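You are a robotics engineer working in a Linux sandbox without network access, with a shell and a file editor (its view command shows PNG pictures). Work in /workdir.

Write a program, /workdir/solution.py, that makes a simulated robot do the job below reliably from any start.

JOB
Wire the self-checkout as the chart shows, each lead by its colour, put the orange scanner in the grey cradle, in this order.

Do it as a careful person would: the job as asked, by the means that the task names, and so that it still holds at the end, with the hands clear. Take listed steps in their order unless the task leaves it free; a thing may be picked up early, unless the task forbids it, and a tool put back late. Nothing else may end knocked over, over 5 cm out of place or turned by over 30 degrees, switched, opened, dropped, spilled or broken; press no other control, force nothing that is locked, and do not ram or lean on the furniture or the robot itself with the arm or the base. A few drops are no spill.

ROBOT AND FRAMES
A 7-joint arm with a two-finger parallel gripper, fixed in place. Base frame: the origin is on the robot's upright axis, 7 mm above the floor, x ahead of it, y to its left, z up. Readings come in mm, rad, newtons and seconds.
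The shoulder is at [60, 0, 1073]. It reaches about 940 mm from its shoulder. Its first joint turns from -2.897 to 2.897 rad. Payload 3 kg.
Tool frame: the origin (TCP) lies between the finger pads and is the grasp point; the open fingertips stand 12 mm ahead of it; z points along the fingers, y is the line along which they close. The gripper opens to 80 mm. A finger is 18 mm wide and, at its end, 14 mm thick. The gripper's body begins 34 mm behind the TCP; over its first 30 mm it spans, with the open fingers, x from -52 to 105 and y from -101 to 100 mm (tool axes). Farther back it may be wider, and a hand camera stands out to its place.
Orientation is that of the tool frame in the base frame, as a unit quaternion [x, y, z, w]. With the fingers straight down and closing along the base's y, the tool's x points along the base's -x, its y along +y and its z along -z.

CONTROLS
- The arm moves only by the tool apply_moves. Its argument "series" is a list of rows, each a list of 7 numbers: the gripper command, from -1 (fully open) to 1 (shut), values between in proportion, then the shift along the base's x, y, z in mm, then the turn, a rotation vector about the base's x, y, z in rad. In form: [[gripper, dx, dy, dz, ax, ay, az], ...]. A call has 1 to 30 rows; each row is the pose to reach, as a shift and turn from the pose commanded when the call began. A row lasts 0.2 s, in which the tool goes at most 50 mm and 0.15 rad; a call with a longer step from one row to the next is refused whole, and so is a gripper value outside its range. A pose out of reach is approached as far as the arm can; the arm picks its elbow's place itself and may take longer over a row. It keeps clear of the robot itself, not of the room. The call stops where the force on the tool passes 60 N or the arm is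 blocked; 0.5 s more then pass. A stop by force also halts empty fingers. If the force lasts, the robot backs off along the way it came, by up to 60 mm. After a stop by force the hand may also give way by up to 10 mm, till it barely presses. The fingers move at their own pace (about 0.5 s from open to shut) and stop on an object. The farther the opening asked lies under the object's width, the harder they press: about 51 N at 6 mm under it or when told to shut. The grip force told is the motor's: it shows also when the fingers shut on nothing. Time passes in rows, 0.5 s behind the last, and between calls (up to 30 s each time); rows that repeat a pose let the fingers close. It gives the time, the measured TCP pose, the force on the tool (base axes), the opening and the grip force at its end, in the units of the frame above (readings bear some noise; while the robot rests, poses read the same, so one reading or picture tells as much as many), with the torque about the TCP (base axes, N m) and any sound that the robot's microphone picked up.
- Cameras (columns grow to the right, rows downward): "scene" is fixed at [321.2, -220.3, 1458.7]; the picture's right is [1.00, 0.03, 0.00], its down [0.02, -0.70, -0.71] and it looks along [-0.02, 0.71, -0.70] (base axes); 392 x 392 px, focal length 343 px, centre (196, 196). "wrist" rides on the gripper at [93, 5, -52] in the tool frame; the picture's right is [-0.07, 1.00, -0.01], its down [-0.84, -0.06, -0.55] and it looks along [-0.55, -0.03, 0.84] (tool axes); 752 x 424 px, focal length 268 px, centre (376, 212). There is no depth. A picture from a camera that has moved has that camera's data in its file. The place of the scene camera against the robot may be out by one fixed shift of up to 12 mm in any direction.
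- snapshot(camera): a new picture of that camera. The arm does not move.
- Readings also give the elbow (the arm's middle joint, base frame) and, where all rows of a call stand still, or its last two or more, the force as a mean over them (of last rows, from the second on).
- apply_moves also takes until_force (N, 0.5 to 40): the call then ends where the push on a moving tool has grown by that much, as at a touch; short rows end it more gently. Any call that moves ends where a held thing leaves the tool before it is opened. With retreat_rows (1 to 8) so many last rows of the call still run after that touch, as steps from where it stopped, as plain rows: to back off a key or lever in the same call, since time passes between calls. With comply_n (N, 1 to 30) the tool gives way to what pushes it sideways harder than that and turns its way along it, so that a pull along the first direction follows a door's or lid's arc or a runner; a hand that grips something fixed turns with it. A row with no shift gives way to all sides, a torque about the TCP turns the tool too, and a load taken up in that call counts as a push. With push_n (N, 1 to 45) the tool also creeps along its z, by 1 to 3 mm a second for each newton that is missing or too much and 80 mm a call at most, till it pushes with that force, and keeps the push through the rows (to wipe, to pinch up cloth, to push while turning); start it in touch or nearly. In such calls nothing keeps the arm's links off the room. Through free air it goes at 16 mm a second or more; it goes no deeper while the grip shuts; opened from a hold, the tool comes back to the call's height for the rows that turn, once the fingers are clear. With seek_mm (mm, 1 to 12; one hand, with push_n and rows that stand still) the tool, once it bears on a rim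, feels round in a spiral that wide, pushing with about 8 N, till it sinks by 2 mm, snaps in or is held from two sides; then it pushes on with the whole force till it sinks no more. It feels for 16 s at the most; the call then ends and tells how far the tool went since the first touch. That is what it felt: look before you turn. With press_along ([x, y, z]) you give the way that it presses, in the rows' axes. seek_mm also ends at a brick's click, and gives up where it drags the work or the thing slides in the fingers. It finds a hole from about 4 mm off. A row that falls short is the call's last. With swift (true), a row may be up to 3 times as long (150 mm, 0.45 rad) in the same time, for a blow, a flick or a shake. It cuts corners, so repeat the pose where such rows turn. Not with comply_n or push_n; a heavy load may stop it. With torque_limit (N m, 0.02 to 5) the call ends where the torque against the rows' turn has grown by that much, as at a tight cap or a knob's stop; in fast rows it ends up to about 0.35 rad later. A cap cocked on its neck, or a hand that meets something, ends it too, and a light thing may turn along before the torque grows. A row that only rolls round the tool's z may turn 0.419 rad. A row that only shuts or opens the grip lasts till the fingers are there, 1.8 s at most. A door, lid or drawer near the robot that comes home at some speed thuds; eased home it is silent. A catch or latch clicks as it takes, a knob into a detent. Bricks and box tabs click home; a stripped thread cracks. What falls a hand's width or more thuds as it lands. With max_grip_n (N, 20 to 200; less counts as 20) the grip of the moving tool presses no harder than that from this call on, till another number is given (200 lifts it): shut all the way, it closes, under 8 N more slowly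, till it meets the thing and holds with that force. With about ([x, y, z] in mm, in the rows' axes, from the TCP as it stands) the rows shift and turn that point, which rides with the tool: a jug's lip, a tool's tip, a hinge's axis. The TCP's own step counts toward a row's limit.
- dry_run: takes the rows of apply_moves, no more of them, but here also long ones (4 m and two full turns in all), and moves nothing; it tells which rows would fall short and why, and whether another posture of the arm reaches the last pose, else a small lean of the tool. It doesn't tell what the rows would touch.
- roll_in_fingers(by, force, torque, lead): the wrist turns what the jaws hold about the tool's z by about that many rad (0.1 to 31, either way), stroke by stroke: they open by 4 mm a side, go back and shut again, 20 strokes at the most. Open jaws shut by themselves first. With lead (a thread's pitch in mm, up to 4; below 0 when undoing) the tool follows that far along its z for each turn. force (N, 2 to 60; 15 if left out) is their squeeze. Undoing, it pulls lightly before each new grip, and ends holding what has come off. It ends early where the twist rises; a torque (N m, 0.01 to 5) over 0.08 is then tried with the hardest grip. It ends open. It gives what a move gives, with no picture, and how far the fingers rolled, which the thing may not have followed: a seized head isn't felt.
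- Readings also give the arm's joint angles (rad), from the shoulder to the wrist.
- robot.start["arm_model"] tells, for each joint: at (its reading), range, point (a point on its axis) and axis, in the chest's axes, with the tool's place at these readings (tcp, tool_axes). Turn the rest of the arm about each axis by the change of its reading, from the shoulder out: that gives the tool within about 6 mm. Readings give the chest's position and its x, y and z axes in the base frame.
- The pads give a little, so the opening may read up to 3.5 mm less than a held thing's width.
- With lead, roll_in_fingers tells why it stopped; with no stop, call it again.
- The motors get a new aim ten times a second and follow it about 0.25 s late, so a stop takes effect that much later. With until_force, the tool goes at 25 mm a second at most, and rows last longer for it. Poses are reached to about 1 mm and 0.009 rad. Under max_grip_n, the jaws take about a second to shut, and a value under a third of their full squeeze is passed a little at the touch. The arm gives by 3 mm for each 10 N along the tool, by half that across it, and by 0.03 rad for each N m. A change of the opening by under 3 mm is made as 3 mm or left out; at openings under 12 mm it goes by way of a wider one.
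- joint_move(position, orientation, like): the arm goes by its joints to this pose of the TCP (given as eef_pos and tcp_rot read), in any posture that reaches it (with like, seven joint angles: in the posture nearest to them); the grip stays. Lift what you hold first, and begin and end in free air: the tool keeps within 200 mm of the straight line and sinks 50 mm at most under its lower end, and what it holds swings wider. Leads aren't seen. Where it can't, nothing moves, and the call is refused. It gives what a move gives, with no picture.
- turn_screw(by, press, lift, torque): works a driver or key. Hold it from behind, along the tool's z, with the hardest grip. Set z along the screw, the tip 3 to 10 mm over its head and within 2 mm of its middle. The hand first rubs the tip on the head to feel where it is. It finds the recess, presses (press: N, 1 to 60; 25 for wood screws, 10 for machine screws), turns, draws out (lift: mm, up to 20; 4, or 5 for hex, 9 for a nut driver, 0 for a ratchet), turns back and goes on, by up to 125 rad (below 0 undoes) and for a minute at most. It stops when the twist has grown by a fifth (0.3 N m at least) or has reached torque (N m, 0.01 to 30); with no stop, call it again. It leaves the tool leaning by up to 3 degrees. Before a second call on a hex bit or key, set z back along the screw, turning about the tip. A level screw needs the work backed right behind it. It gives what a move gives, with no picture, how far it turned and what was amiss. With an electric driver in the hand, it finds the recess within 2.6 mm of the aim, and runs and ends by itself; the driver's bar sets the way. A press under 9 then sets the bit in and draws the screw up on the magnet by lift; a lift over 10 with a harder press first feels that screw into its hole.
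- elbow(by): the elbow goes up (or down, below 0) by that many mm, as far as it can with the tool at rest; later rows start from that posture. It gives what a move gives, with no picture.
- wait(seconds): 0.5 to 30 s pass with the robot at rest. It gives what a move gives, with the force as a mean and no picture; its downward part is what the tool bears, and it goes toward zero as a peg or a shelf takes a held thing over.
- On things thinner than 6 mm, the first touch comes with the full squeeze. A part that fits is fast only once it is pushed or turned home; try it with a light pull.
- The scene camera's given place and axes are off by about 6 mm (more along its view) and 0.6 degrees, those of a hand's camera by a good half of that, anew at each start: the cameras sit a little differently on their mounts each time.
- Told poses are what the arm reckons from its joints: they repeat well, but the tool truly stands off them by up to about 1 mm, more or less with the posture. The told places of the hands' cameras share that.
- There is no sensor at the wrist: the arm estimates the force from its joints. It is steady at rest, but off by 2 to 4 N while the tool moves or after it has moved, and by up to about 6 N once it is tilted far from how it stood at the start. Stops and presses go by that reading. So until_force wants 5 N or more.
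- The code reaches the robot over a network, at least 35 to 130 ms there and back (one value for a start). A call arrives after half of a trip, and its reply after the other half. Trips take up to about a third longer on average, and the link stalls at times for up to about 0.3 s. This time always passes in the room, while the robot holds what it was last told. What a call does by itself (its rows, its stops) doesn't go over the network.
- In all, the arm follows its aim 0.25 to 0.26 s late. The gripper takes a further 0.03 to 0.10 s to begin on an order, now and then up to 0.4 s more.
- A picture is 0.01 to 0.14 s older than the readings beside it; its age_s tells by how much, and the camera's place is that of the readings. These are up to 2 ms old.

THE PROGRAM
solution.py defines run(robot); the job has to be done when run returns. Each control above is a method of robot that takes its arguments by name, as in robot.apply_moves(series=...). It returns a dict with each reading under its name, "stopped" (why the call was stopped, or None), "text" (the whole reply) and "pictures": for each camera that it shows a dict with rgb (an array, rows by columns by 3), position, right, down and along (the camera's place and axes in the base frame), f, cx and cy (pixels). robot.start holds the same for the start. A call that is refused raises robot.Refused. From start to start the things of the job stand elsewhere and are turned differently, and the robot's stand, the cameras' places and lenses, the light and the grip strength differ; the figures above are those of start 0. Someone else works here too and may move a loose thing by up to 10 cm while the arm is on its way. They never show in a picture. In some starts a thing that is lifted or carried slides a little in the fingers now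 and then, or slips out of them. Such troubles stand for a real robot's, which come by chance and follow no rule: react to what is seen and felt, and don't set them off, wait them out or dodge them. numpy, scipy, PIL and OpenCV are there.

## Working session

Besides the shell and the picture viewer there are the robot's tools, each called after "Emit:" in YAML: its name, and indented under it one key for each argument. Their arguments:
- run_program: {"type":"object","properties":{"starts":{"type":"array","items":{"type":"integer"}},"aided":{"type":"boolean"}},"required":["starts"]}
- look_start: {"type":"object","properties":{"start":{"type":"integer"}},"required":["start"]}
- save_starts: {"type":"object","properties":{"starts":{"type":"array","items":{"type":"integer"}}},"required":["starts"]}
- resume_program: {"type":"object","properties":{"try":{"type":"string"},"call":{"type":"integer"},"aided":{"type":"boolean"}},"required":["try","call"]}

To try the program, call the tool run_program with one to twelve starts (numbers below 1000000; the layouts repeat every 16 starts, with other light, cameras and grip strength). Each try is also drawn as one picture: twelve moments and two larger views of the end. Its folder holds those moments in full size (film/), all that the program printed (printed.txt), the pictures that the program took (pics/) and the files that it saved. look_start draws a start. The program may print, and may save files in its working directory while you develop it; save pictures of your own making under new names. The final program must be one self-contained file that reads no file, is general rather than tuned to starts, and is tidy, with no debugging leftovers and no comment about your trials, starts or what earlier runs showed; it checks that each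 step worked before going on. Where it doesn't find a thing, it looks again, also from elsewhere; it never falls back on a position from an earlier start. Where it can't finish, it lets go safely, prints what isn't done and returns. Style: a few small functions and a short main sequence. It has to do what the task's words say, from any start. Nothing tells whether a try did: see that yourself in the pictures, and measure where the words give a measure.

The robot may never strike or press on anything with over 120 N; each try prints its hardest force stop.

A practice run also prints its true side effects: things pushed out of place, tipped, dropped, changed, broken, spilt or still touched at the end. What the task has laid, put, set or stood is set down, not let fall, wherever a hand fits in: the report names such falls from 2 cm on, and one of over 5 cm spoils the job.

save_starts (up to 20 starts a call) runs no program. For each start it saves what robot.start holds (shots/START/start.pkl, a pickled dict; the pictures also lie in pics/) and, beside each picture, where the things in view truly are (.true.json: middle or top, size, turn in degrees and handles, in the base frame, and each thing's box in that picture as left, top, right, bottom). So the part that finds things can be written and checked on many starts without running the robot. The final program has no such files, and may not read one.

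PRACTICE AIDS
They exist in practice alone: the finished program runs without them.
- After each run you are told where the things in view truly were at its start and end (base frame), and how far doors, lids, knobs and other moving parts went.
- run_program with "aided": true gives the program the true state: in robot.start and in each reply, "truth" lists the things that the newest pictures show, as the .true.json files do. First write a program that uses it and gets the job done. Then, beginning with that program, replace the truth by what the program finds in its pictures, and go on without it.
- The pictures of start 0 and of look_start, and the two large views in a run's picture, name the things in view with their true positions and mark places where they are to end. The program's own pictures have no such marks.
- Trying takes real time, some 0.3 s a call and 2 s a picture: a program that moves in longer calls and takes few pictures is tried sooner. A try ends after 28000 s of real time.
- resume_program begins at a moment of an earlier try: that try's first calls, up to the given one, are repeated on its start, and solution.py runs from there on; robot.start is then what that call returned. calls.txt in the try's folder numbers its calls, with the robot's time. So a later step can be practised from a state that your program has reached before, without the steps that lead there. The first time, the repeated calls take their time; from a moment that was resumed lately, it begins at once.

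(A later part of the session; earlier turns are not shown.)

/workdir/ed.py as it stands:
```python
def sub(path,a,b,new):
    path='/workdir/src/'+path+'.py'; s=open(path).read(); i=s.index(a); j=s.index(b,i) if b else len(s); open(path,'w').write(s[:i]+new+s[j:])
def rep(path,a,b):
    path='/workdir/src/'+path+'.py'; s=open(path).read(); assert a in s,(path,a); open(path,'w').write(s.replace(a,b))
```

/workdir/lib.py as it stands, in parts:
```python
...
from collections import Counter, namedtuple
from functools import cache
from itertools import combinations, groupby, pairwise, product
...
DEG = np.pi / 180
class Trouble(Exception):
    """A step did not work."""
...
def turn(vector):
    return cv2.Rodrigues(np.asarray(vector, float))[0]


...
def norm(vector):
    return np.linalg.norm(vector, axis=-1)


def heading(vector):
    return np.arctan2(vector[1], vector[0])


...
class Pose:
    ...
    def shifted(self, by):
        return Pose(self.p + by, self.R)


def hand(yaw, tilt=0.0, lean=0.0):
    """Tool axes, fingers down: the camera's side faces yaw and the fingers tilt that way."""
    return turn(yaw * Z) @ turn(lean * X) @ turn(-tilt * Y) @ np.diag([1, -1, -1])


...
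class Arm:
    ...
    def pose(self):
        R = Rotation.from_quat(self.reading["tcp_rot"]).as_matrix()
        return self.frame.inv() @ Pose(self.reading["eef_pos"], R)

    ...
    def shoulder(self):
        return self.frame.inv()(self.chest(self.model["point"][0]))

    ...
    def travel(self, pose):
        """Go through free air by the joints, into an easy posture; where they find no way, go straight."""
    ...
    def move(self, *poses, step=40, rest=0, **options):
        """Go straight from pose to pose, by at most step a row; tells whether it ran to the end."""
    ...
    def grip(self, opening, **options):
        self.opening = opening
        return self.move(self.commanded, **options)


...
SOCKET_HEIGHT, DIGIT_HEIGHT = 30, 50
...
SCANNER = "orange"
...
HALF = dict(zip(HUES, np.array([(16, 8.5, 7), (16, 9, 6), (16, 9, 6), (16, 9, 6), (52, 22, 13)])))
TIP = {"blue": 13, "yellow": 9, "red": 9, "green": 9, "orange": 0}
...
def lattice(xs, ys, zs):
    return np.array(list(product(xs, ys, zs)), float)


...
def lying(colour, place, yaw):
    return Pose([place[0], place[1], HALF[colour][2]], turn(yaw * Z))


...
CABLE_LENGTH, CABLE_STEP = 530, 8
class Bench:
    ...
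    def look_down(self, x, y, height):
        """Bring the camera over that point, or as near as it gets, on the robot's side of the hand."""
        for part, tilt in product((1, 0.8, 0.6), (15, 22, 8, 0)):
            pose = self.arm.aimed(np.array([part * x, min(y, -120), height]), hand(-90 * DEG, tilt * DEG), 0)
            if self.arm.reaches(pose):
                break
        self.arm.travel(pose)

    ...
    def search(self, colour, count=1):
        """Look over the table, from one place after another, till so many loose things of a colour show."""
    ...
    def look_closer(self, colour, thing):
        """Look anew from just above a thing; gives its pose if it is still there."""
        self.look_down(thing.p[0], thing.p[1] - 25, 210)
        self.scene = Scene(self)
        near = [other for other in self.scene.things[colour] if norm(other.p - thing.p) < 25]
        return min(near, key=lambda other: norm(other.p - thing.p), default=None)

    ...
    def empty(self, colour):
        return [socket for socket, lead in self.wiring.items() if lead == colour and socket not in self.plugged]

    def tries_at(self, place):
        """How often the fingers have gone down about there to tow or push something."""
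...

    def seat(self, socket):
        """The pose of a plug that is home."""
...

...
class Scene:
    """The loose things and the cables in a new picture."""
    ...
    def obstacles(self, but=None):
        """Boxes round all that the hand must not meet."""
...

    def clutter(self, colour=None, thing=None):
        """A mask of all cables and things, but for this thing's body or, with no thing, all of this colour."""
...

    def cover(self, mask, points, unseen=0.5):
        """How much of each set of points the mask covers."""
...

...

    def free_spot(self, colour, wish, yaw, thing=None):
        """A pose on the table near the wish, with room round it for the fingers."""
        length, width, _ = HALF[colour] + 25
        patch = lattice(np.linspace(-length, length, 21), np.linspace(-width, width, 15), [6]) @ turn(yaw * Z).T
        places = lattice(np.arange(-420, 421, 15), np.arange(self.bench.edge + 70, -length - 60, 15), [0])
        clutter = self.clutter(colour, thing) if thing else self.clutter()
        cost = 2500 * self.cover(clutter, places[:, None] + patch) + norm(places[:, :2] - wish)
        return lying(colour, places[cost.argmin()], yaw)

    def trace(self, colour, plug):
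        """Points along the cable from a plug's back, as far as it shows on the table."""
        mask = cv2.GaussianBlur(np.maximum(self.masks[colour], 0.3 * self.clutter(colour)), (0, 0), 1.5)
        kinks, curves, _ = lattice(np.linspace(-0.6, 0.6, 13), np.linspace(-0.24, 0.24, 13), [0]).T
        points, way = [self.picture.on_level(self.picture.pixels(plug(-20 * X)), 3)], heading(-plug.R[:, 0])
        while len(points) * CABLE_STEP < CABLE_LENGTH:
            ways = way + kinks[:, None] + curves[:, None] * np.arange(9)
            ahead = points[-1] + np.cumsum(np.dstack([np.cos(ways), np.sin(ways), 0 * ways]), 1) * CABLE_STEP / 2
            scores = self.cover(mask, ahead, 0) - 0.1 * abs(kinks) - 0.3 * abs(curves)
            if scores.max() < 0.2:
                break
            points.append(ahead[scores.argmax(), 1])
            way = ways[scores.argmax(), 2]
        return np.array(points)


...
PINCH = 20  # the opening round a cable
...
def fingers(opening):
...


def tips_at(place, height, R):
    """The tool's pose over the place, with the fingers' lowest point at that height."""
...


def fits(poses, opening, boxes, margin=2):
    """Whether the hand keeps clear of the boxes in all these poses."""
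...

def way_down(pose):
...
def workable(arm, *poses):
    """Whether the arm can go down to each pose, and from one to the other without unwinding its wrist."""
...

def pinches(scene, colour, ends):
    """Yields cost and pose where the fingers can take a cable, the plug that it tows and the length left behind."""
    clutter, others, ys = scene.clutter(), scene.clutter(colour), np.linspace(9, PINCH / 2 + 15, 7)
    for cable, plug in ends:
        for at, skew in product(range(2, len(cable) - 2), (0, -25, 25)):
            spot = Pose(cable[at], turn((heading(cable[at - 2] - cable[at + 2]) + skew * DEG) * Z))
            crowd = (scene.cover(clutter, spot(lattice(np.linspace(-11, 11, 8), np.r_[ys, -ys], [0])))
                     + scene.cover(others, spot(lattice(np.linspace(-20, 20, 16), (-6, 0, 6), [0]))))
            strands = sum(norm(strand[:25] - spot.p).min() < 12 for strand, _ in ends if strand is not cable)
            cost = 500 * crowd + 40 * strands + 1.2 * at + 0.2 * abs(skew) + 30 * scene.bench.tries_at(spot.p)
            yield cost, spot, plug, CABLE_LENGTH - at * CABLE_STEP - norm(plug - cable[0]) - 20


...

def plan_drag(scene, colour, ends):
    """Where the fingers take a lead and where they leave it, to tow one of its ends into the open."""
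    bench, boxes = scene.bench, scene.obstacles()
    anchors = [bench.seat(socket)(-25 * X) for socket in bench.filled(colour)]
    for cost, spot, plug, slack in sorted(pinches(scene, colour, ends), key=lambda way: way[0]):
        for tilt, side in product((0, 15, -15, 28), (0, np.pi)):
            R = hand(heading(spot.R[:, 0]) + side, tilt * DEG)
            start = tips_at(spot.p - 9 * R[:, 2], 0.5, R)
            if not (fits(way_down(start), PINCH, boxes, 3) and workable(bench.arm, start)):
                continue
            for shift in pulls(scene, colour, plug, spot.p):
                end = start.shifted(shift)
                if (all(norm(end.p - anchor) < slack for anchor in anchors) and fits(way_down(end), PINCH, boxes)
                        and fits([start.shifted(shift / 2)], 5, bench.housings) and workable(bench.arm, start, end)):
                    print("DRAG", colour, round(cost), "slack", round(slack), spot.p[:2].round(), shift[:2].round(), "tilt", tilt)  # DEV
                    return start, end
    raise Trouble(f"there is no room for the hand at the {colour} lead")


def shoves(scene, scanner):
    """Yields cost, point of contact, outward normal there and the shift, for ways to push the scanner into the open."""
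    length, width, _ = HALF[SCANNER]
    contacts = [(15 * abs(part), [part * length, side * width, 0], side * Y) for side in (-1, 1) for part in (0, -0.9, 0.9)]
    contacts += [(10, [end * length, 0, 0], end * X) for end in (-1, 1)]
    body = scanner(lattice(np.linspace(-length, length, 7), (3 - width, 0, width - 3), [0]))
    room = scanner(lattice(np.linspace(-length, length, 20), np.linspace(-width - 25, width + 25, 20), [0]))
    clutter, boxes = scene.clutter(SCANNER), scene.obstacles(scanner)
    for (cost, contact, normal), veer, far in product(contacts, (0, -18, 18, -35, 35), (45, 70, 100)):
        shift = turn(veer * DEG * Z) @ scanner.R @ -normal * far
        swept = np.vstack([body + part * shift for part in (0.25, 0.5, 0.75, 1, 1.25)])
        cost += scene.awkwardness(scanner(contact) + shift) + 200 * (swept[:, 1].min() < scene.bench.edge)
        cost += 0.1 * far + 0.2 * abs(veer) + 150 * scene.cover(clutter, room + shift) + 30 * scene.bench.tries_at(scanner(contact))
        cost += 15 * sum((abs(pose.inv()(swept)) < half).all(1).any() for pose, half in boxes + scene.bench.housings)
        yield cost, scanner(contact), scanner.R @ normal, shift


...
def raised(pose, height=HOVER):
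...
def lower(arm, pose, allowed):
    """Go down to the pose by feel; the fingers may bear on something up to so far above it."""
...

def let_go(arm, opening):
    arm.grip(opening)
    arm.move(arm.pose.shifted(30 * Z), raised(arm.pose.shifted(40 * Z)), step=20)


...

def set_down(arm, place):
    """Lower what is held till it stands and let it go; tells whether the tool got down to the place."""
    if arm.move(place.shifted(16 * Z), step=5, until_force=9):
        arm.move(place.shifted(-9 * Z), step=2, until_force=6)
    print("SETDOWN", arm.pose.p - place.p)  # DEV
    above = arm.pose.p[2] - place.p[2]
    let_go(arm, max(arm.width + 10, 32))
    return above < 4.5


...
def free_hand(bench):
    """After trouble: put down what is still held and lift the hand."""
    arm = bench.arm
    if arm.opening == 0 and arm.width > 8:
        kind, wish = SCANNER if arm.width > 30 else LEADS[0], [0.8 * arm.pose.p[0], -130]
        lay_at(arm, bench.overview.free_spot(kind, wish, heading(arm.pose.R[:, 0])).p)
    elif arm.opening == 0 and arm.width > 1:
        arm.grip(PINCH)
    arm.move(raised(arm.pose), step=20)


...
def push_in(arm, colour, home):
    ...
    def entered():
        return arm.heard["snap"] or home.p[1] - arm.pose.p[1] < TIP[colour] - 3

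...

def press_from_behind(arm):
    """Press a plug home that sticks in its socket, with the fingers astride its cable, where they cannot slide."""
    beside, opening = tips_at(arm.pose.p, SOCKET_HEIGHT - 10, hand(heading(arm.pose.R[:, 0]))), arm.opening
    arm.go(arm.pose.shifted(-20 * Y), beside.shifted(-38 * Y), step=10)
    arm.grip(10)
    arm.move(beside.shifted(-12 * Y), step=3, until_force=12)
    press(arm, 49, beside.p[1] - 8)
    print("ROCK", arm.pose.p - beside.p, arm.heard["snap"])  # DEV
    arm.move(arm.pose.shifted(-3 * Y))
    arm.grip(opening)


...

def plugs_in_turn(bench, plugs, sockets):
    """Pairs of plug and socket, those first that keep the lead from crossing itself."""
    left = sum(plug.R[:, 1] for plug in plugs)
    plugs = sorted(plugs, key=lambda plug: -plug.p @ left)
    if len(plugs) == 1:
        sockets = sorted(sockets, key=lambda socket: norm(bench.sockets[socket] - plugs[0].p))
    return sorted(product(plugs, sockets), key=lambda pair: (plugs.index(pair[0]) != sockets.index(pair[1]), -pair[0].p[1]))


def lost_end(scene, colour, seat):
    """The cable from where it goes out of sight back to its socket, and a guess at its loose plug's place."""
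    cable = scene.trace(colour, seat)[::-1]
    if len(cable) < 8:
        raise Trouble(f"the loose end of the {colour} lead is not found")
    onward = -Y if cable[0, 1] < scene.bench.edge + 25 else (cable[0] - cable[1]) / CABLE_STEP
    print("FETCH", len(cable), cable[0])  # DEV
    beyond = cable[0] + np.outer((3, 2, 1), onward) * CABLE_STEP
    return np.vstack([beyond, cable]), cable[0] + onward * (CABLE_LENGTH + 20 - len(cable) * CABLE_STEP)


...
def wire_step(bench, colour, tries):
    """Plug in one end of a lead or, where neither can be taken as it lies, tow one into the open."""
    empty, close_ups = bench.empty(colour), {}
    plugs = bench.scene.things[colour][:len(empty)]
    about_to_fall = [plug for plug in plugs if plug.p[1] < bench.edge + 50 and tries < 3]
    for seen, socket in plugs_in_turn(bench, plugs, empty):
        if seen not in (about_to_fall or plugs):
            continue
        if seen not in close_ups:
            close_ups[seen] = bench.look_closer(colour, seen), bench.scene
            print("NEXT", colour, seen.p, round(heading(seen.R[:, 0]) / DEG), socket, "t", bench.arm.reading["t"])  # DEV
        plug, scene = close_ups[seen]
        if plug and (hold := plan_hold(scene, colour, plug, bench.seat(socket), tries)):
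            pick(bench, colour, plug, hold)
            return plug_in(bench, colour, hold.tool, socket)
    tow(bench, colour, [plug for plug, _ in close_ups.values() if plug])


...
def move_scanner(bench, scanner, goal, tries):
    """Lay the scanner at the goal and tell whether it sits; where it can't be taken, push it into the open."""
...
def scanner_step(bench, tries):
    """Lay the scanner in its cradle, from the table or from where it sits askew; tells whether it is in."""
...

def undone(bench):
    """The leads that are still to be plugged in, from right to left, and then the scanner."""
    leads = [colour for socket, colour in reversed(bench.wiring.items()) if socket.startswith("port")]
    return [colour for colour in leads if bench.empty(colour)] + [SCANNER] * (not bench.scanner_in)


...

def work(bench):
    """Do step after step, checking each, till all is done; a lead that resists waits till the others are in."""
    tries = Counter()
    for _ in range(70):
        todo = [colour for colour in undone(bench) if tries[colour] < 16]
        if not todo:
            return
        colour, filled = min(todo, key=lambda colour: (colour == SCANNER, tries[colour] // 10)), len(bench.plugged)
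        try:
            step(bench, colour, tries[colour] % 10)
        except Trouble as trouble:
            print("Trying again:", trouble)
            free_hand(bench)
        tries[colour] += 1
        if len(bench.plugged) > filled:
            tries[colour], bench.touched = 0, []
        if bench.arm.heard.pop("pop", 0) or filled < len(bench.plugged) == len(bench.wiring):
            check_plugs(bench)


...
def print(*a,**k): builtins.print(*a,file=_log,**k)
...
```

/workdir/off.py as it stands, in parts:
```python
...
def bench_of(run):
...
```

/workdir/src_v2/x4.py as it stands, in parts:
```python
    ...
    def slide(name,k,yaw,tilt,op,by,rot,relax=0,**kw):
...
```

View /workdir/v/a.png

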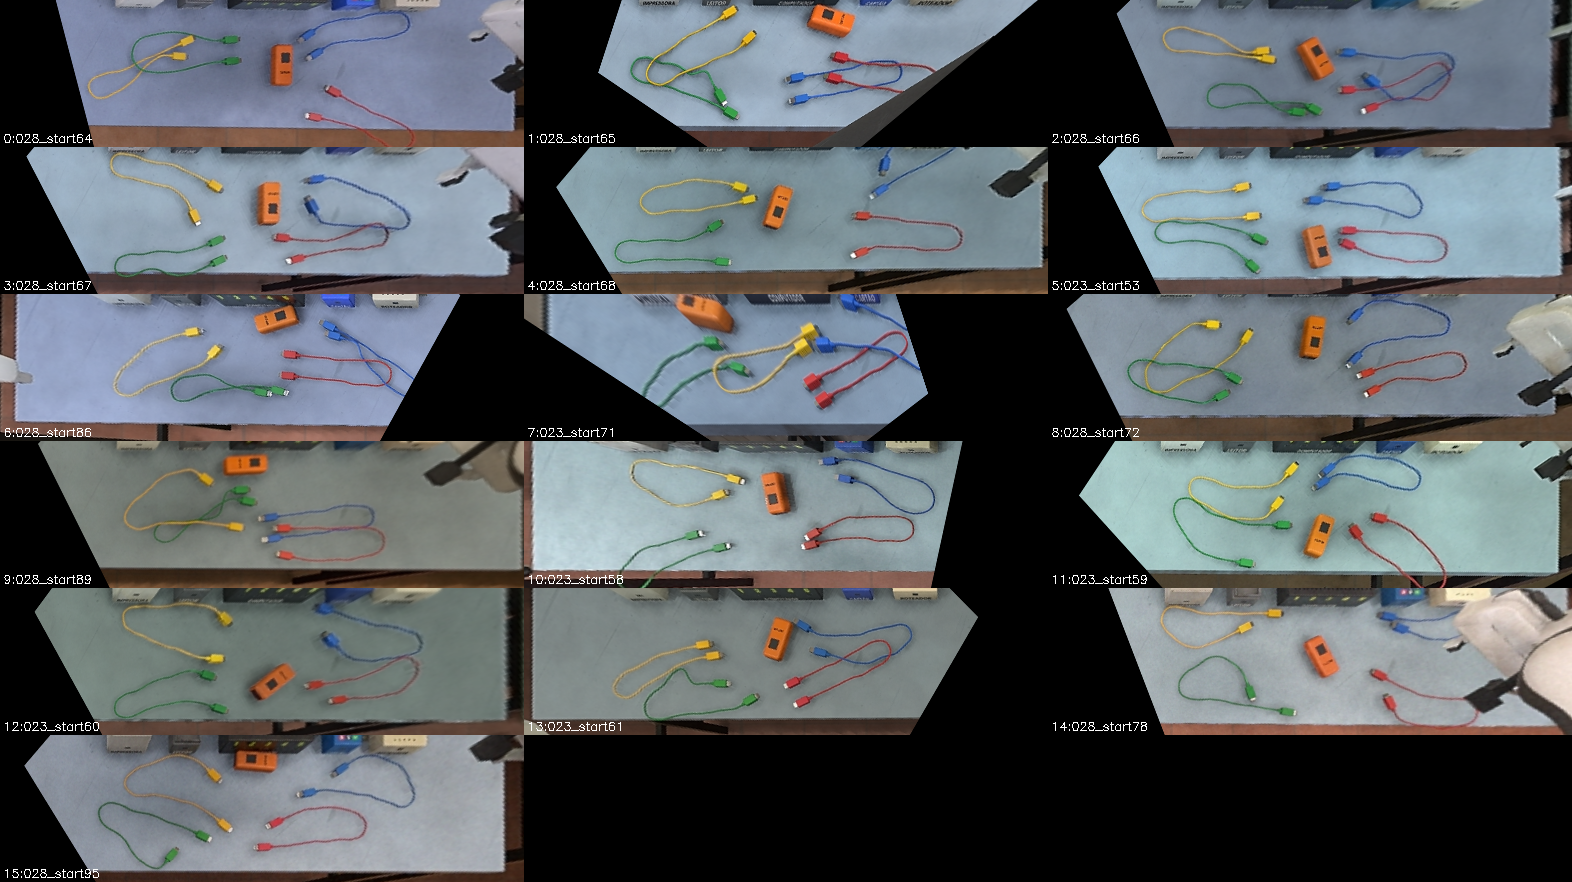

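```bash
cd /workdir && for r in runs/028_* runs/023_*; do echo -n "$r: "; grep -E "^(WIDTH|DRAG|SHOVE|FETCH|PUSH|RESULT|HOLD)" $r/log.txt | awk '{ if($1=="WIDTH") printf "W%d ", $2/10+0.5; else if($1=="PUSH") printf "%s ", ($NF=="1"?"+":"-"); else if($1=="RESULT") printf "=%s %s", $2,$3; else if($1=="HOLD") printf "%s", substr($2,1,1); else if($1=="DRAG") printf "D%s ", substr($2,1,1); else printf "%s ", substr($1,1,1)}'; echo; done; cat src/x4.py | head -60
```

```text
runs/028_start64: b- Dr Db b+ g+ Dg g- y- y+ y+ r+ r+ o=8 True
runs/028_start65: S ob+ b+ g+ gW12 g+ Dy Dy Dy y- - y+ Dy Dy y+ Dr rrrrrrDr rW21 r- r- rW19 rW19 r+ F Dr Dr Dr Dr Dr Dr Dr Dr rF Dr o=7 True
runs/028_start66: b+ b+ g+ g+ Dy y+ y+ r+ Dr r+ o=8 True
runs/028_start67: b+ Db Db b+ g+ g+ y+ Dy y+ r+ F Dr F Dr F Dr F Dr F Dr Dr rW12 rW12 rW12 rW20 Dr r- o=8 True
runs/028_start68: b- Dr F Db Db b- g+ g+ Dy y+ y+ r+ r- F Dr F Dr F Dr F Dr F Dr F Dr F Dr F Dr F Dr F Dr F Dr F Dr F Dr F Dr F Dr S o=7 True
runs/028_start72: ob+ Db Dr Db b+ g+ g+ y+ y+ r+ r+ o=8 True
runs/028_start78: Db b+ Db b+ g+ g+ Dy y+ Dy y+ r+ rDr r+ S g+ o=8 True
runs/028_start86: S S S oDb Db Db Db gW19 Dg g+ g+ y+ y+ rW12 rW12 Dr Dr Dr rW12 rDr r+ r+ b- b+ S S S o=8 True
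runs/028_start89: S S oDr Db b+ Db b+ Dg Dg Dg Dy Dg g+ Dg g+ y+ y+ Dr r+ Dr Dr Dr Dr 
runs/028_start95: S S S ob+ Db Db b+ g+ g+ y+ y+ r+ Dr Dr r- - rW12 rrW12 rW12 Dr rW12 Dr rW12 Dr rW12 Dr Dr Dr S oW47 S oW50 S oW47 S oW50 S o=7 True
runs/023_start33: S ob+ b+ g+ gW12 gW20 Dg gW12 Dg gW12 Dg ggW12 gW12 Dy y+ y- r+ r+ gW12 gW12 Dg g+ F Dy o=7 True
runs/023_start53: b+ Db Db b+ g+ g+ y+ y+ Dr r+ r+ o=8 True
runs/023_start57: S S oDb b+ Db b+ Dg Dg Dg Dg Dg Dg Dg Dg Dg Dg Dy y+ Dy y+ r- r+ r- r+ Dg Dg Dg g- g- - g+ g+ o=8 True
runs/023_start58: oDb b+ Db b+ g+ g+ y+ y+ Dr r+ r+ o=8 True
runs/023_start59: Db Db Db b+ b+ g+ g+ y+ yDy Dy y+ r+ Dr r+ o=8 True
runs/023_start60: b+ Db b+ g+ g+ y+ Dy y+ r+ r+ o=8 True
runs/023_start61: ob+ Db bDb Db F Db Db Db b+ g+ Dg g+ Dy y+ y+ r+ r+ oo=8 True
runs/023_start62: b+ Db Db b+ g+ g+ Dy y+ Dy y+ o=6 True
runs/023_start63: 
runs/023_start71: S b+ Db b+ g+ g+ Dy y+ y+ r+ r+ oW47 oW46 S o=8 True
def run(robot):
    robot=Logged(robot); arm=robot.arm=Arm(robot)
    find_bench(arm); S=survey(arm); print('FRAME',arm.frame.p,heading(arm.frame.R[:,0])/DEG,'FIX',arm.camera_fix.p,rotvec(arm.camera_fix.R)/DEG); print(S.T)
    shots=[]
    def shot(tag):
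        p=arm.look(); shots.append((tag,dict(rgb=p.rgb,f=p.f,cx=p.centre[0]+.5,cy=p.centre[1]+.5),p.pose.p,p.pose.R,arm.pose.p,arm.pose.R))
    def get(name):
        robot.snapshot(camera='scene'); a=robot.truth; robot.snapshot(camera='wrist')
        robot.truth=max((a,robot.truth),key=lambda T:sum(t['name']==name for t in T))
        out=[(arm.frame.inv()(t['centre']),wrap((t['yaw']+90)*DEG-heading(arm.frame.R[:,0])),t['tilt'],t['foot_top_z']) for t in robot.truth if t['name']==name]
        print(name,[(c.round().tolist(),round(y/DEG),t,z[1]-z[0]) for c,y,t,z in out]); return out
    def slide(name,k,yaw,tilt,op,by,rot,relax=0,**kw):
        print('==SLIDE',name,tilt,op,by,rot)
        c,y,_,_=get(name)[k]; tilt*=DEG; low=12*np.cos(tilt)+9*np.sin(tilt)
        yaw=y if yaw is None else yaw*DEG
        arm.grip(op); g=Pose(c*[1,1,0]+(low+12)*Z,hand(yaw,tilt))
        arm.travel(g.shifted(70*Z)); arm.move(g.shifted(10*Z)); arm.move(g.shifted(-6*Z),step=1.5,until_force=5)
        p=arm.pose.shifted(relax*Z); arm.move(Pose(p.p+by,turn(rot*DEG*Z)@p.R),step=6,**kw); shot('slid')
        arm.move(arm.pose.shifted(70*Z)); get(name)
    arm.travel(arm.aimed([0,-180,0],hand(90*DEG,25*DEG),330)); sc=get('orange scanner')[0]
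    slide('blue plug',1,90,15,0,[0,-70,0],0,-2.5)
    slide('green plug',0,None,0,0,[0,-50,0],40,push_n=8)
    slide('red plug',0,33,0,6,[-60,0,0],-40,-2)
    # scanner aside
    c=sc[0]
    arm.grip(60); g=Pose(c*[1,1,0]+[0,36,22],hand(90*DEG,35*DEG)); arm.travel(g.shifted([0,-40,80])); arm.move(g.shifted([0,-5,25])); arm.move(g,step=2,until_force=6); shot('hook')
    arm.move(arm.pose.shifted(-70*Y),step=6); arm.move(arm.pose.shifted(80*Z))
    # shallow grips
    for col,i,k,side,tilt,high in (('yellow',0,3,1,0,4.5),('blue',0,6,-1,0,4.5),('red',0,2,-1,8,4.5),('green',0,0,1,32,3)):
        print('==PLUG',col,k,side,tilt)
        arm.travel(arm.aimed([0,-180,0],hand(90*DEG,25*DEG),330)); c,y,_,_=get(col+' plug')[i]; d=turn(y*Z)@X; tilt*=DEG; low=12*np.cos(tilt)+9*np.sin(tilt)
        tip,h,off=(13,7,-1.5) if col=='blue' else (9,6,.5)
        body=Pose(c*[1,1,0]+off*d+h*Z,turn(y*Z))
        g=Pose(body.p*[1,1,0]-3*d+(low+high)*Z,hand(y+(side<0)*np.pi,side*tilt))
        arm.grip(28); arm.travel(g.shifted(70*Z)); shot('hover'); arm.move(g.shifted(14*Z)); arm.move(g,step=2,until_force=6)
        arm.grip(0); shot('held'); held=arm.pose.inv()@body
        at=lambda gap:Pose(S[k]-(16+gap)*Y,turn(90*DEG*Z))@held.inv()
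        arm.move(g.shifted(70*Z),step=15); arm.move(at(40).shifted(45*Z),step=20); shot('carried'); print('expect',(arm.pose@held)([-off,0,0])); get(col+' plug')
        arm.move(at(tip+6).shifted(20*Z),at(tip+3),step=10); shot('before')
        arm.move(at(tip+3),push_n=25,seek_mm=4,press_along=(arm.frame.R@Y).tolist(),rest=3); arm.aim=arm.frame@arm.pose
        print('SEAT',arm.pose.p-at(0).p,'expect',S[k]-(16+off)*Y); shot('in'); get(col+' plug')
        arm.move(arm.pose.shifted(-.5*Y)); arm.grip(24); arm.move(arm.pose.shifted(-60*arm.pose.R[:,2])); shot('left')
    print('==CRADLE'); arm.travel(arm.aimed([0,-180,0],hand(90*DEG,25*DEG),330))
    c,y,_,_=get('orange scanner')[0]; d=turn(y*Z)@X; tilt=25*DEG; low=12*np.cos(tilt)+9*np.sin(tilt)
    body=Pose(c*[1,1,0]+13*Z,turn(y*Z)); g=Pose(c*[1,1,0]-10*d+(low+11)*Z,hand(y,tilt))
    arm.grip(60); arm.travel(g.shifted(70*Z)); arm.move(g.shifted(25*Z)); arm.move(g,step=2,until_force=6); arm.grip(0); held=arm.pose.inv()@body
    goal=Pose([S[1][0],65.5,59],turn(90*DEG*Z))@held.inv()
    arm.move(g.shifted(90*Z),step=15); arm.move(goal.shifted(40*Z),step=20); shot('scanner'); get('orange scanner'); arm.move(goal.shifted(14*Z)); arm.move(goal.shifted(-5*Z),step=1.5,until_force=6); print('goal',goal.p)
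    arm.grip(56); arm.move(arm.pose.shifted(-70*arm.pose.R[:,2])); shot('cradled'); get('orange scanner')
    arm.travel(arm.aimed([0,-180,0],hand(90*DEG,25*DEG),330)); shot('end')
    pickle.dump((arm.frame.p,arm.frame.R,S,arm.shoulder,robot.truth,shots),open('exp.pkl','wb'))
```

```bash
cd /workdir && grep -n -E "^(PUSH|ROCK|HOLD red)" runs/028_start68/log.txt | tail -6; n=$(grep -B30 -E "^PUSH.* 0$" runs/028_start68/log.txt | grep -oE "#[0-9]+" | tail -1 | tr -d '#'); ./seg 28_68 $((n-7)) $((n+6)) 200; grep -hE "^(PUSH.* 0$|ROCK)" runs/028_*/log.txt
```

```text
416:PUSH [ 0.04  2.18 -0.01] 1
427:HOLD red 12 -3 1.2 30.0 12 [] side -1 tilt 10
452:PUSH [ 0.1   3.01 -0.18] 1
463:HOLD red 0 -3 1.2 30.0 0 [] side 1 tilt 28
490:PUSH [-0.83 -4.84  0.66] 0
501:ROCK [ -9.49 -30.93  16.8 ] 0
#370 p=[-345.5 -25.3 40.0] F=[3.4 -12.1 -0.2] w=17.0/63.1 4
#371 p=[-345.7 -24.4 40.1] F=[4.8 -15.6 0.1] w=17.0/62.8 2
#372 p=[-345.7 -24.4 40.2] F=[5.9 -21.5 -0.7] w=17.0/62.6 2
#373 p=[-345.7 -24.3 40.2] F=[0.8 -1.5 0.7] w=17.0/62.4 1
#374 p=[-345.7 -24.3 40.4] F=[5.0 -16.2 0.2] w=17.0/62.9 4
#375 p=[-345.8 -24.1 40.6] F=[9.4 -27.3 0.6] w=17.0/62.4 3
#376 p=[-345.8 -23.9 40.7] F=[12.8 -31.2 0.0] w=17.0/63.1 2
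#377 p=[-345.7 -23.8 40.6] F=[1.0 -2.0 0.0] w=17.0/62.7 1
PUSH [-0.83 -4.84  0.66] 0
#378 p=[-345.7 -24.7 40.5] F=[2.2 0.3 0.8] w=23.0/0.5 1
#379 p=[-347.8 -62.9 41.1] F=[3.7 -8.2 13.8] w=23.0/0.1 7
#380 p=[-347.6 -63.1 41.3] F=[3.9 -8.5 14.6] w=10.1/0.4 1
#381 p=[-349.0 -62.0 40.3] F=[0.9 0.6 0.4] w=10.1/0.4 {uf12} 9 stopped in row 3:  
#382 p=[-349.6 -60.6 40.6] F=[3.5 -13.9 -0.4] w=10.1/0.2 4
#383 p=[-350.5 -58.5 40.9] F=[5.7 -26.5 -0.7] w=10.1/0.4 4
PUSH [ 0.2  -4.28  1.36] 0
ROCK [ -0.52 -17.77  -0.5 ] 1
PUSH [ 0.15 -3.65  2.34] 0
ROCK [ -0.09 -13.51  -0.8 ] 1
PUSH [-0.04 -3.12  4.49] 0
ROCK [-6.3  -6.98 -0.3 ] 0
PUSH [ 0.36 -4.98  0.21] 0
ROCK [ 0.47 -1.21  1.9 ] 0
PUSH [ 0.09 18.95  6.04] 0
ROCK [-0.2  -5.58  2.2 ] 0
PUSH [-0.87 -3.47 -2.46] 0
ROCK [  0.34 -25.82  -1.6 ] 0
PUSH [-0.15 -3.24  1.76] 0
ROCK [ -7.77 -30.95  24.7 ] 0
PUSH [ 0.81 -0.85  3.22] 0
ROCK [  0.18 -20.26  -0.1 ] 1
PUSH [-0.11 -3.94  0.27] 0
ROCK [  0.35 -21.69  -0.5 ] 1
PUSH [ 0.1  -4.48  1.01] 0
ROCK [  0.4  -17.43  -0.2 ] 1
PUSH [-0.83 -4.84  0.66] 0
ROCK [ -9.49 -30.93  16.8 ] 0
PUSH [-0.26 -7.72 -7.17] 0
ROCK [ -0.13 -14.6   -9.8 ] 1
PUSH [-3.52 20.02 10.43] 0
ROCK [-4.44 -6.49 19.9 ] 0
PUSH [-0.29 22.47  6.92] 0
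ROCK [-3.28 -7.21 19.8 ] 0
```

```bash
cd /workdir && grep -lE "slipped out|thud" runs/*/log.txt | tr '\n' ' '; cat > t15.py <<'E'
from off import *
for r in ('028_start72','023_start58','023_start61','023_start60','028_start67','028_start78'):
    b=bench_of('runs/'+r); out=[]
    for yaw,tilt,lean in ((90,0,0),(90,15,0),(90,28,0),(135,15,0),(135,28,0),(180,28,0),(-90,0,0),(-90,-15,0),(0,0,0),(0,-15,0)):
        x=-400
        while x>-800 and workable(b.arm,tips_at([x-10,-230],1,hand(yaw*DEG,tilt*DEG,lean*DEG))): x-=10
        out.append(x)
    print(r,b.arm.shoulder.round(),out)
E
python3 t15.py
```

```text
runs/012_start37/log.txt runs/023_start62/log.txt runs/028_start65/log.txt runs/028_start78/log.txt runs/028_start95/log.txt 028_start72 [ 128. -728.  331.] [-490, -530, -550, -550, -580, -400, -490, -520, -490, -540]
023_start58 [ 130. -700.  330.] [-510, -540, -560, -560, -600, -400, -510, -540, -510, -560]
023_start61 [ 126. -705.  335.] [-510, -540, -560, -560, -600, -400, -510, -540, -510, -550]
023_start60 [  78. -679.  336.] [-580, -610, -620, -630, -660, -400, -580, -600, -580, -620]
028_start67 [  11. -710.  331.] [-620, -650, -670, -680, -710, -400, -620, -650, -620, -670]
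028_start78 [ -51. -566.  327.] [-770, -790, -800, -800, -400, -400, -770, -790, -770, -800]
```

```bash
cd /workdir && grep -B3 -A1 -E "slipped out|thud" runs/028_start{78,95}/log.txt runs/023_start62/log.txt | ./lg | cut -c1-200 | head -24; cat > t15.py <<'E'
from off import *
for r in ('028_start72','023_start53','028_start86','028_start78','023_start59'):
    b=bench_of('runs/'+r)
    for p in ((480,-200),(-330,-230)):
        print(r,p,[yaw for yaw in range(-180,180,15) if not workable(b.arm,tips_at(p,1,hand(yaw*DEG,10*DEG)))])
E
python3 t15.py
```

```text
runs/028_start78/log.txt-   #361 apply t=547.4 p=[31.1 -98.6 21.2] F=[-0.6 4.1 3.5] w=0.0/34.6 {'until_force': 7} 9 
runs/028_start78/log.txt-   #362 apply t=552.4 p=[-51.7 -146.9 22.3] F=[2.6 6.5 0.5] w=0.0/34.5 {'until_force': 12} 20  stopped in row 20:  changed by as much as was asked
runs/028_start78/log.txt-   #363 apply t=554.0 p=[-48.9 -142.0 96.1] F=[12.4 18.1 -14.3] w=0.0/35.0 5 
runs/028_start78/log.txt:   #364 joint t=555.9 p=[5.0 -140.9 233.5] F=[-1.6 0.6 2.0] w=0.0/34.5 0 heard: pop thud  stopped:  passed its limit at 74 N 
runs/028_start78/log.txt-Trying again: the arm was stopped on its way
--
runs/028_start95/log.txt-   #324 apply t=478.2 p=[45.6 -250.0 15.2] F=[-0.5 1.0 -0.1] w=2.0/41.0 {'until_force': 7} 6
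runs/028_start95/log.txt-   #325 apply t=479.3 p=[45.5 -250.1 15.2] F=[-0.5 0.9 -0.3] w=20.1/0.0 1
runs/028_start95/log.txt-   #326 apply t=480.8 p=[45.3 -250.7 99.6] F=[-0.4 1.0 -0.6] w=20.1/0.0 5
runs/028_start95/log.txt:   #327 joint t=483.4 p=[-3.4 -146.2 260.6] F=[-0.3 0.8 -2.6] w=20.1/0.1 0 heard: thud
--
runs/023_start62/log.txt-   #100 apply t=161.7 p=[319.5 -174.6 14.7] F=[0.3 1.3 -0.5] w=16.6/17.1 {'max_grip_n': 20} 1
runs/023_start62/log.txt-   #101 apply t=163.1 p=[319.5 -174.6 14.7] F=[0.2 1.3 -0.5] w=16.3/28.0 {'max_grip_n': 200} 1
runs/023_start62/log.txt-   #102 apply t=164.3 p=[319.7 -174.9 49.8] F=[1.6 0.8 -1.5] w=16.3/28.3 3
runs/023_start62/log.txt:   #103 apply t=167.6 p=[345.0 -58.2 67.1] F=[1.0 0.4 -1.5] w=16.3/28.3 13 heard: thud thud
028_start72 (480, -200) [90, 105, 120]
028_start72 (-330, -230) [-180, -165, 165]
023_start53 (480, -200) [75, 90, 105]
023_start53 (-330, -230) [-180, 150, 165]
028_start86 (480, -200) [75, 90]
028_start86 (-330, -230) [-180, -165, 165]
028_start78 (480, -200) [60, 75, 90]
028_start78 (-330, -230) [-180, -165, 165]
023_start59 (480, -200) [75, 90, 105]
023_start59 (-330, -230) [-180, -165]
```

```bash
cd /workdir && rm -rf src_v3 && cp -r src src_v3 && cat > e3.py <<'E'
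from ed import *
rep('a_base','from functools import cache','from contextlib import suppress\nfrom functools import cache')
sub('e_bench','    def free_spot','    def trace','''    def free_spot(self, colour, wish, yaw):
        """A pose on the table near the wish, with nothing under it and room round it for the fingers."""
        places = lattice(np.arange(-420, 541, 15), np.arange(self.bench.edge + 60, -110, 15), [0])
        cost = norm(places[:, :2] - wish)
        for room, weight in ((5, 8000), (30, 2500)):
            patch = lattice(*np.outer(HALF[colour][:2] + room, np.linspace(-1, 1, 21)), [6]) @ turn(yaw * Z).T
            cost += weight * self.cover(self.clutter(), places[:, None] + patch)
        return lying(colour, places[cost.argmin()], yaw)

''')
rep('f_plan','''def pinches(scene, colour, ends):
    """Yields cost and pose where the fingers can take a cable, the plug that it tows and the length left behind."""''','''def pinches(scene, colour, ends, behind):
    """Yields cost and pose for taking a cable about so far behind a plug, that plug and the length left over."""''')
rep('f_plan','''            cost = 500 * crowd + 40 * strands + 1.2 * at + 0.2 * abs(skew) + 30 * scene.bench.tries_at(spot.p)
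''','''            cost = 500 * crowd + 40 * strands + 0.15 * abs(at * CABLE_STEP - behind) + 0.2 * abs(skew)
            cost += 30 * scene.bench.tries_at(spot.p)
''')
sub('f_plan','def plan_drag','def shoves','''def pulls_aside(scene, colour, plug, pinched):
    """Shifts of a pinched place on the cable toward the table's left end, the longest first."""
    farthest = -350 - norm(plug - pinched)
    return lattice(np.arange(farthest, min(farthest + 120, pinched[0] - 40), 20), [scene.bench.edge + 70], pinched[2:]) - pinched


def plan_drag(scene, colour, ends, shifts=pulls, behind=0):
    """Where the fingers take a lead and where they leave it, to tow one of its ends."""
    bench, boxes = scene.bench, scene.obstacles()
    anchors = [bench.seat(socket)(-25 * X) for socket in bench.filled(colour)]
    for cost, spot, plug, slack in sorted(pinches(scene, colour, ends, behind), key=lambda way: way[0]):
        turns = [hand(heading(spot.R[:, 0]) + side, tilt * DEG) for tilt, side in product((0, 15, -15, 28), (0, np.pi))]
        starts = [tips_at(spot.p - 9 * R[:, 2], 0.5, R) for R in turns]
        starts = [start for start in starts if fits(way_down(start), PINCH, boxes, 3) and workable(bench.arm, start)]
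        for shift, start in product(starts and shifts(scene, colour, plug, spot.p), starts):
            end = start.shifted(shift)
            if (all(norm(end.p - anchor) < slack for anchor in anchors) and fits(way_down(end), PINCH, boxes)
                    and fits([start.shifted(shift / 2)], 5, bench.housings) and workable(bench.arm, start, end)):
                print("DRAG", colour, round(cost), "slack", round(slack), spot.p[:2].round(), shift[:2].round(), "tilt", round(np.arccos(-start.R[2, 2]) / DEG))  # DEV
                return start, end
    raise Trouble(f"there is no room for the hand at the {colour} lead")


''')
sub('g_act','def let_go','def set_down','''def rise(arm):
    """Lift the empty hand; where a cable has caught on it, give way to it, work the fingers and lift again."""
    for opening in (45, 10, 80, 80):
        if arm.move(raised(arm.pose.shifted(30 * Z), 130), step=20, until_force=10) or not arm.reading["stopped"]:
            return
        print("HOOKED", arm.pose.p, arm.force)  # DEV
        arm.move(arm.pose.shifted(15 * arm.force / norm(arm.force)), step=5, until_force=7)
        arm.grip(opening)


def let_go(arm, opening):
    arm.grip(opening)
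    rise(arm)


def shove(arm, start, end):
    arm.grip(0)
    arm.travel(raised(start))
    lower(arm, start, 6)
    arm.move(arm.pose.shifted(end.p - start.p), step=5, until_force=12)
    arm.move(arm.pose.shifted((start.p - end.p) * 8 / norm(start.p - end.p)))
    rise(arm)


def drag(arm, start, end):
    """Pinch a cable, lift it over what lies about, and lay it down at the end or short of where it holds back."""
    arm.grip(PINCH)
    arm.travel(raised(start))
    lower(arm, start, 2.5)
    arm.grip(0)
    if not 1 < arm.width < 7:
        arm.grip(PINCH)
        raise Trouble("the fingers did not shut on the cable alone")
    shift = end.p - start.p
    lift, inward = (24 + norm(shift) ** 2 / 800 * (end.p[0] > -400)) * Z, max(shift[1], 0) * Y
    if not arm.move(start.shifted(0.3 * shift + 0.6 * inward + lift), end.shifted(lift), step=5, until_force=12):
        print("CAUGHT")  # DEV
        end = tips_at(arm.pose.p - 20 * shift / norm(shift), 0.5, end.R)
    arm.move(end.shifted(3 * Z), step=5, until_force=7)
    let_go(arm, PINCH)


''')
rep('g_act','''    elif arm.opening == 0 and arm.width > 1:
        arm.grip(PINCH)
    arm.move(raised(arm.pose), step=20)
''','''    else:
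        let_go(arm, max(arm.opening, PINCH * (arm.width > 1)))
''')
rep('g_act','''or home.p[1] - arm.pose.p[1] < TIP[colour] - 3''','''or -8 < home.p[1] - arm.pose.p[1] < TIP[colour] - 3''')
sub('g_act','def press_from_behind','    arm.grip(10)','''def press_from_behind(arm, housings):
    """Press a plug home that sticks in its socket, with the fingers astride its cable, where they cannot slide."""
    upright, tilted = (tips_at(arm.pose.p, SOCKET_HEIGHT - 10, R) for R in (hand(heading(arm.pose.R[:, 0])), arm.pose.R))
    beside, opening = upright if fits([upright], 10, housings) else tilted, arm.opening
    arm.move(arm.pose.shifted(-20 * Y), beside.shifted(-42 * Y), step=10)
''')
rep('g_act','press_from_behind(arm)\n','press_from_behind(arm, bench.housings)\n')
sub('g_act','def plugs_in_turn','def lost_end','''def plugs_in_turn(bench, plugs, sockets):
    """Pairs of plug and socket: first those that keep the lead from crossing itself and leave its other end lying."""
    left = sum(plug.R[:, 1] for plug in plugs)
    plugs = sorted(plugs, key=lambda plug: -plug.p @ left)

    def rank(pair):
        plug, socket = pair
        crossed = len(plugs) == 2 and plugs.index(plug) != sockets.index(socket)
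        return crossed, max(abs(bench.sockets[socket][0] - plug.p[0]), 270), -plug.p[1]

    return sorted(product(plugs, sockets), key=rank)


''')
rep('g_act','''    about_to_fall = [plug for plug in plugs if plug.p[1] < bench.edge + 50 and tries < 3]
    for seen, socket in plugs_in_turn(bench, plugs, empty):
        if seen not in (about_to_fall or plugs):''','''    cornered = [plug for plug in plugs if not bench.edge + 40 < plug.p[1] < -75 and tries < 3]
    for seen, socket in plugs_in_turn(bench, plugs, empty):
        if seen not in (cornered or plugs):''')
sub('g_act','def undone','def run','''def attempt(bench, action, *arguments):
    """Run a step; after trouble, free the hand."""
    try:
        return action(bench, *arguments)
    except Trouble as trouble:
        print("Trying again:", trouble)
        with suppress(Trouble):
            free_hand(bench)
        return False


def scanner_aside(bench, tries):
    """Lay the scanner at the table's right end, where no cable will fall on it; tells whether it is there."""
    bench.look_down(330, -220, 330)
    spot, found = Scene(bench).free_spot(SCANNER, [490, -230], 0), bench.search(SCANNER).things[SCANNER]
    if not found:
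        raise Trouble("the scanner is not found")
    return found[0].p[0] > 400 or move_scanner(bench, bench.look_closer(SCANNER, found[0]), spot, tries)


def lead_aside(bench, colour):
    """Tow a lead that lies on the left out of the others' way by its bight; tells whether none of it is in the way."""
    bench.look_down(-280, -220, 330)
    scene = Scene(bench)
    ends = [(scene.trace(colour, plug), plug.p) for plug in scene.things[colour] if -240 < plug.p[0] < 0]
    if ends:
        start, end = plan_drag(scene, colour, ends, pulls_aside, CABLE_LENGTH / 2)
        bench.touched.append(start.p)
        drag(bench.arm, start, end)
    return not ends


def undone(bench):
    """The leads that are still to be plugged in, in a turn that keeps their loops off each other's plugs, and the scanner."""
    leads = [bench.wiring[device] for device in ("reader", "printer", "router", "card terminal")]
    return [colour for colour in leads if bench.empty(colour)] + [SCANNER] * (not bench.scanner_in)


def make_room(bench):
    any(attempt(bench, scanner_aside, tries) for tries in range(9))
    any(attempt(bench, lead_aside, bench.wiring["card terminal"]) for _ in range(3))


def step(bench, colour, tries):
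    bench.search(colour, len(bench.empty(colour)) or 1)
    if colour == SCANNER:
        bench.scanner_in = scanner_step(bench, tries)
    else:
        wire_step(bench, colour, tries)


def work(bench):
    """Do step after step, checking each, till all is done; a lead that resists waits till the others are in."""
    tries = Counter()
    for _ in range(70):
        todo = [colour for colour in undone(bench) if tries[colour] < 16]
        if not todo:
            return
        colour, filled = min(todo, key=lambda colour: (colour == SCANNER, tries[colour] // 10)), len(bench.plugged)
        attempt(bench, step, colour, tries[colour] % 10)
        tries[colour] += 1
        if len(bench.plugged) > filled:
            tries[colour], bench.touched = 0, []
        if bench.arm.heard.pop("pop", 0) or filled < len(bench.plugged) == len(bench.wiring):
            attempt(bench, check_plugs)


''')
rep('g_act','        work(bench)\n','        make_room(bench)\n        work(bench)\n')
E
python3 e3.py && ./mk && sed -i 's/FETCH|ROLL/FETCH|HOOKED|CAUGHT/' sm
```

```text
(no output)
```

```bash
cd /workdir && python3 -c "
from ed import *
rep('g_act',' * (end.p[0] > -400)','')" && ./mk
```

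```text
(no output)
```

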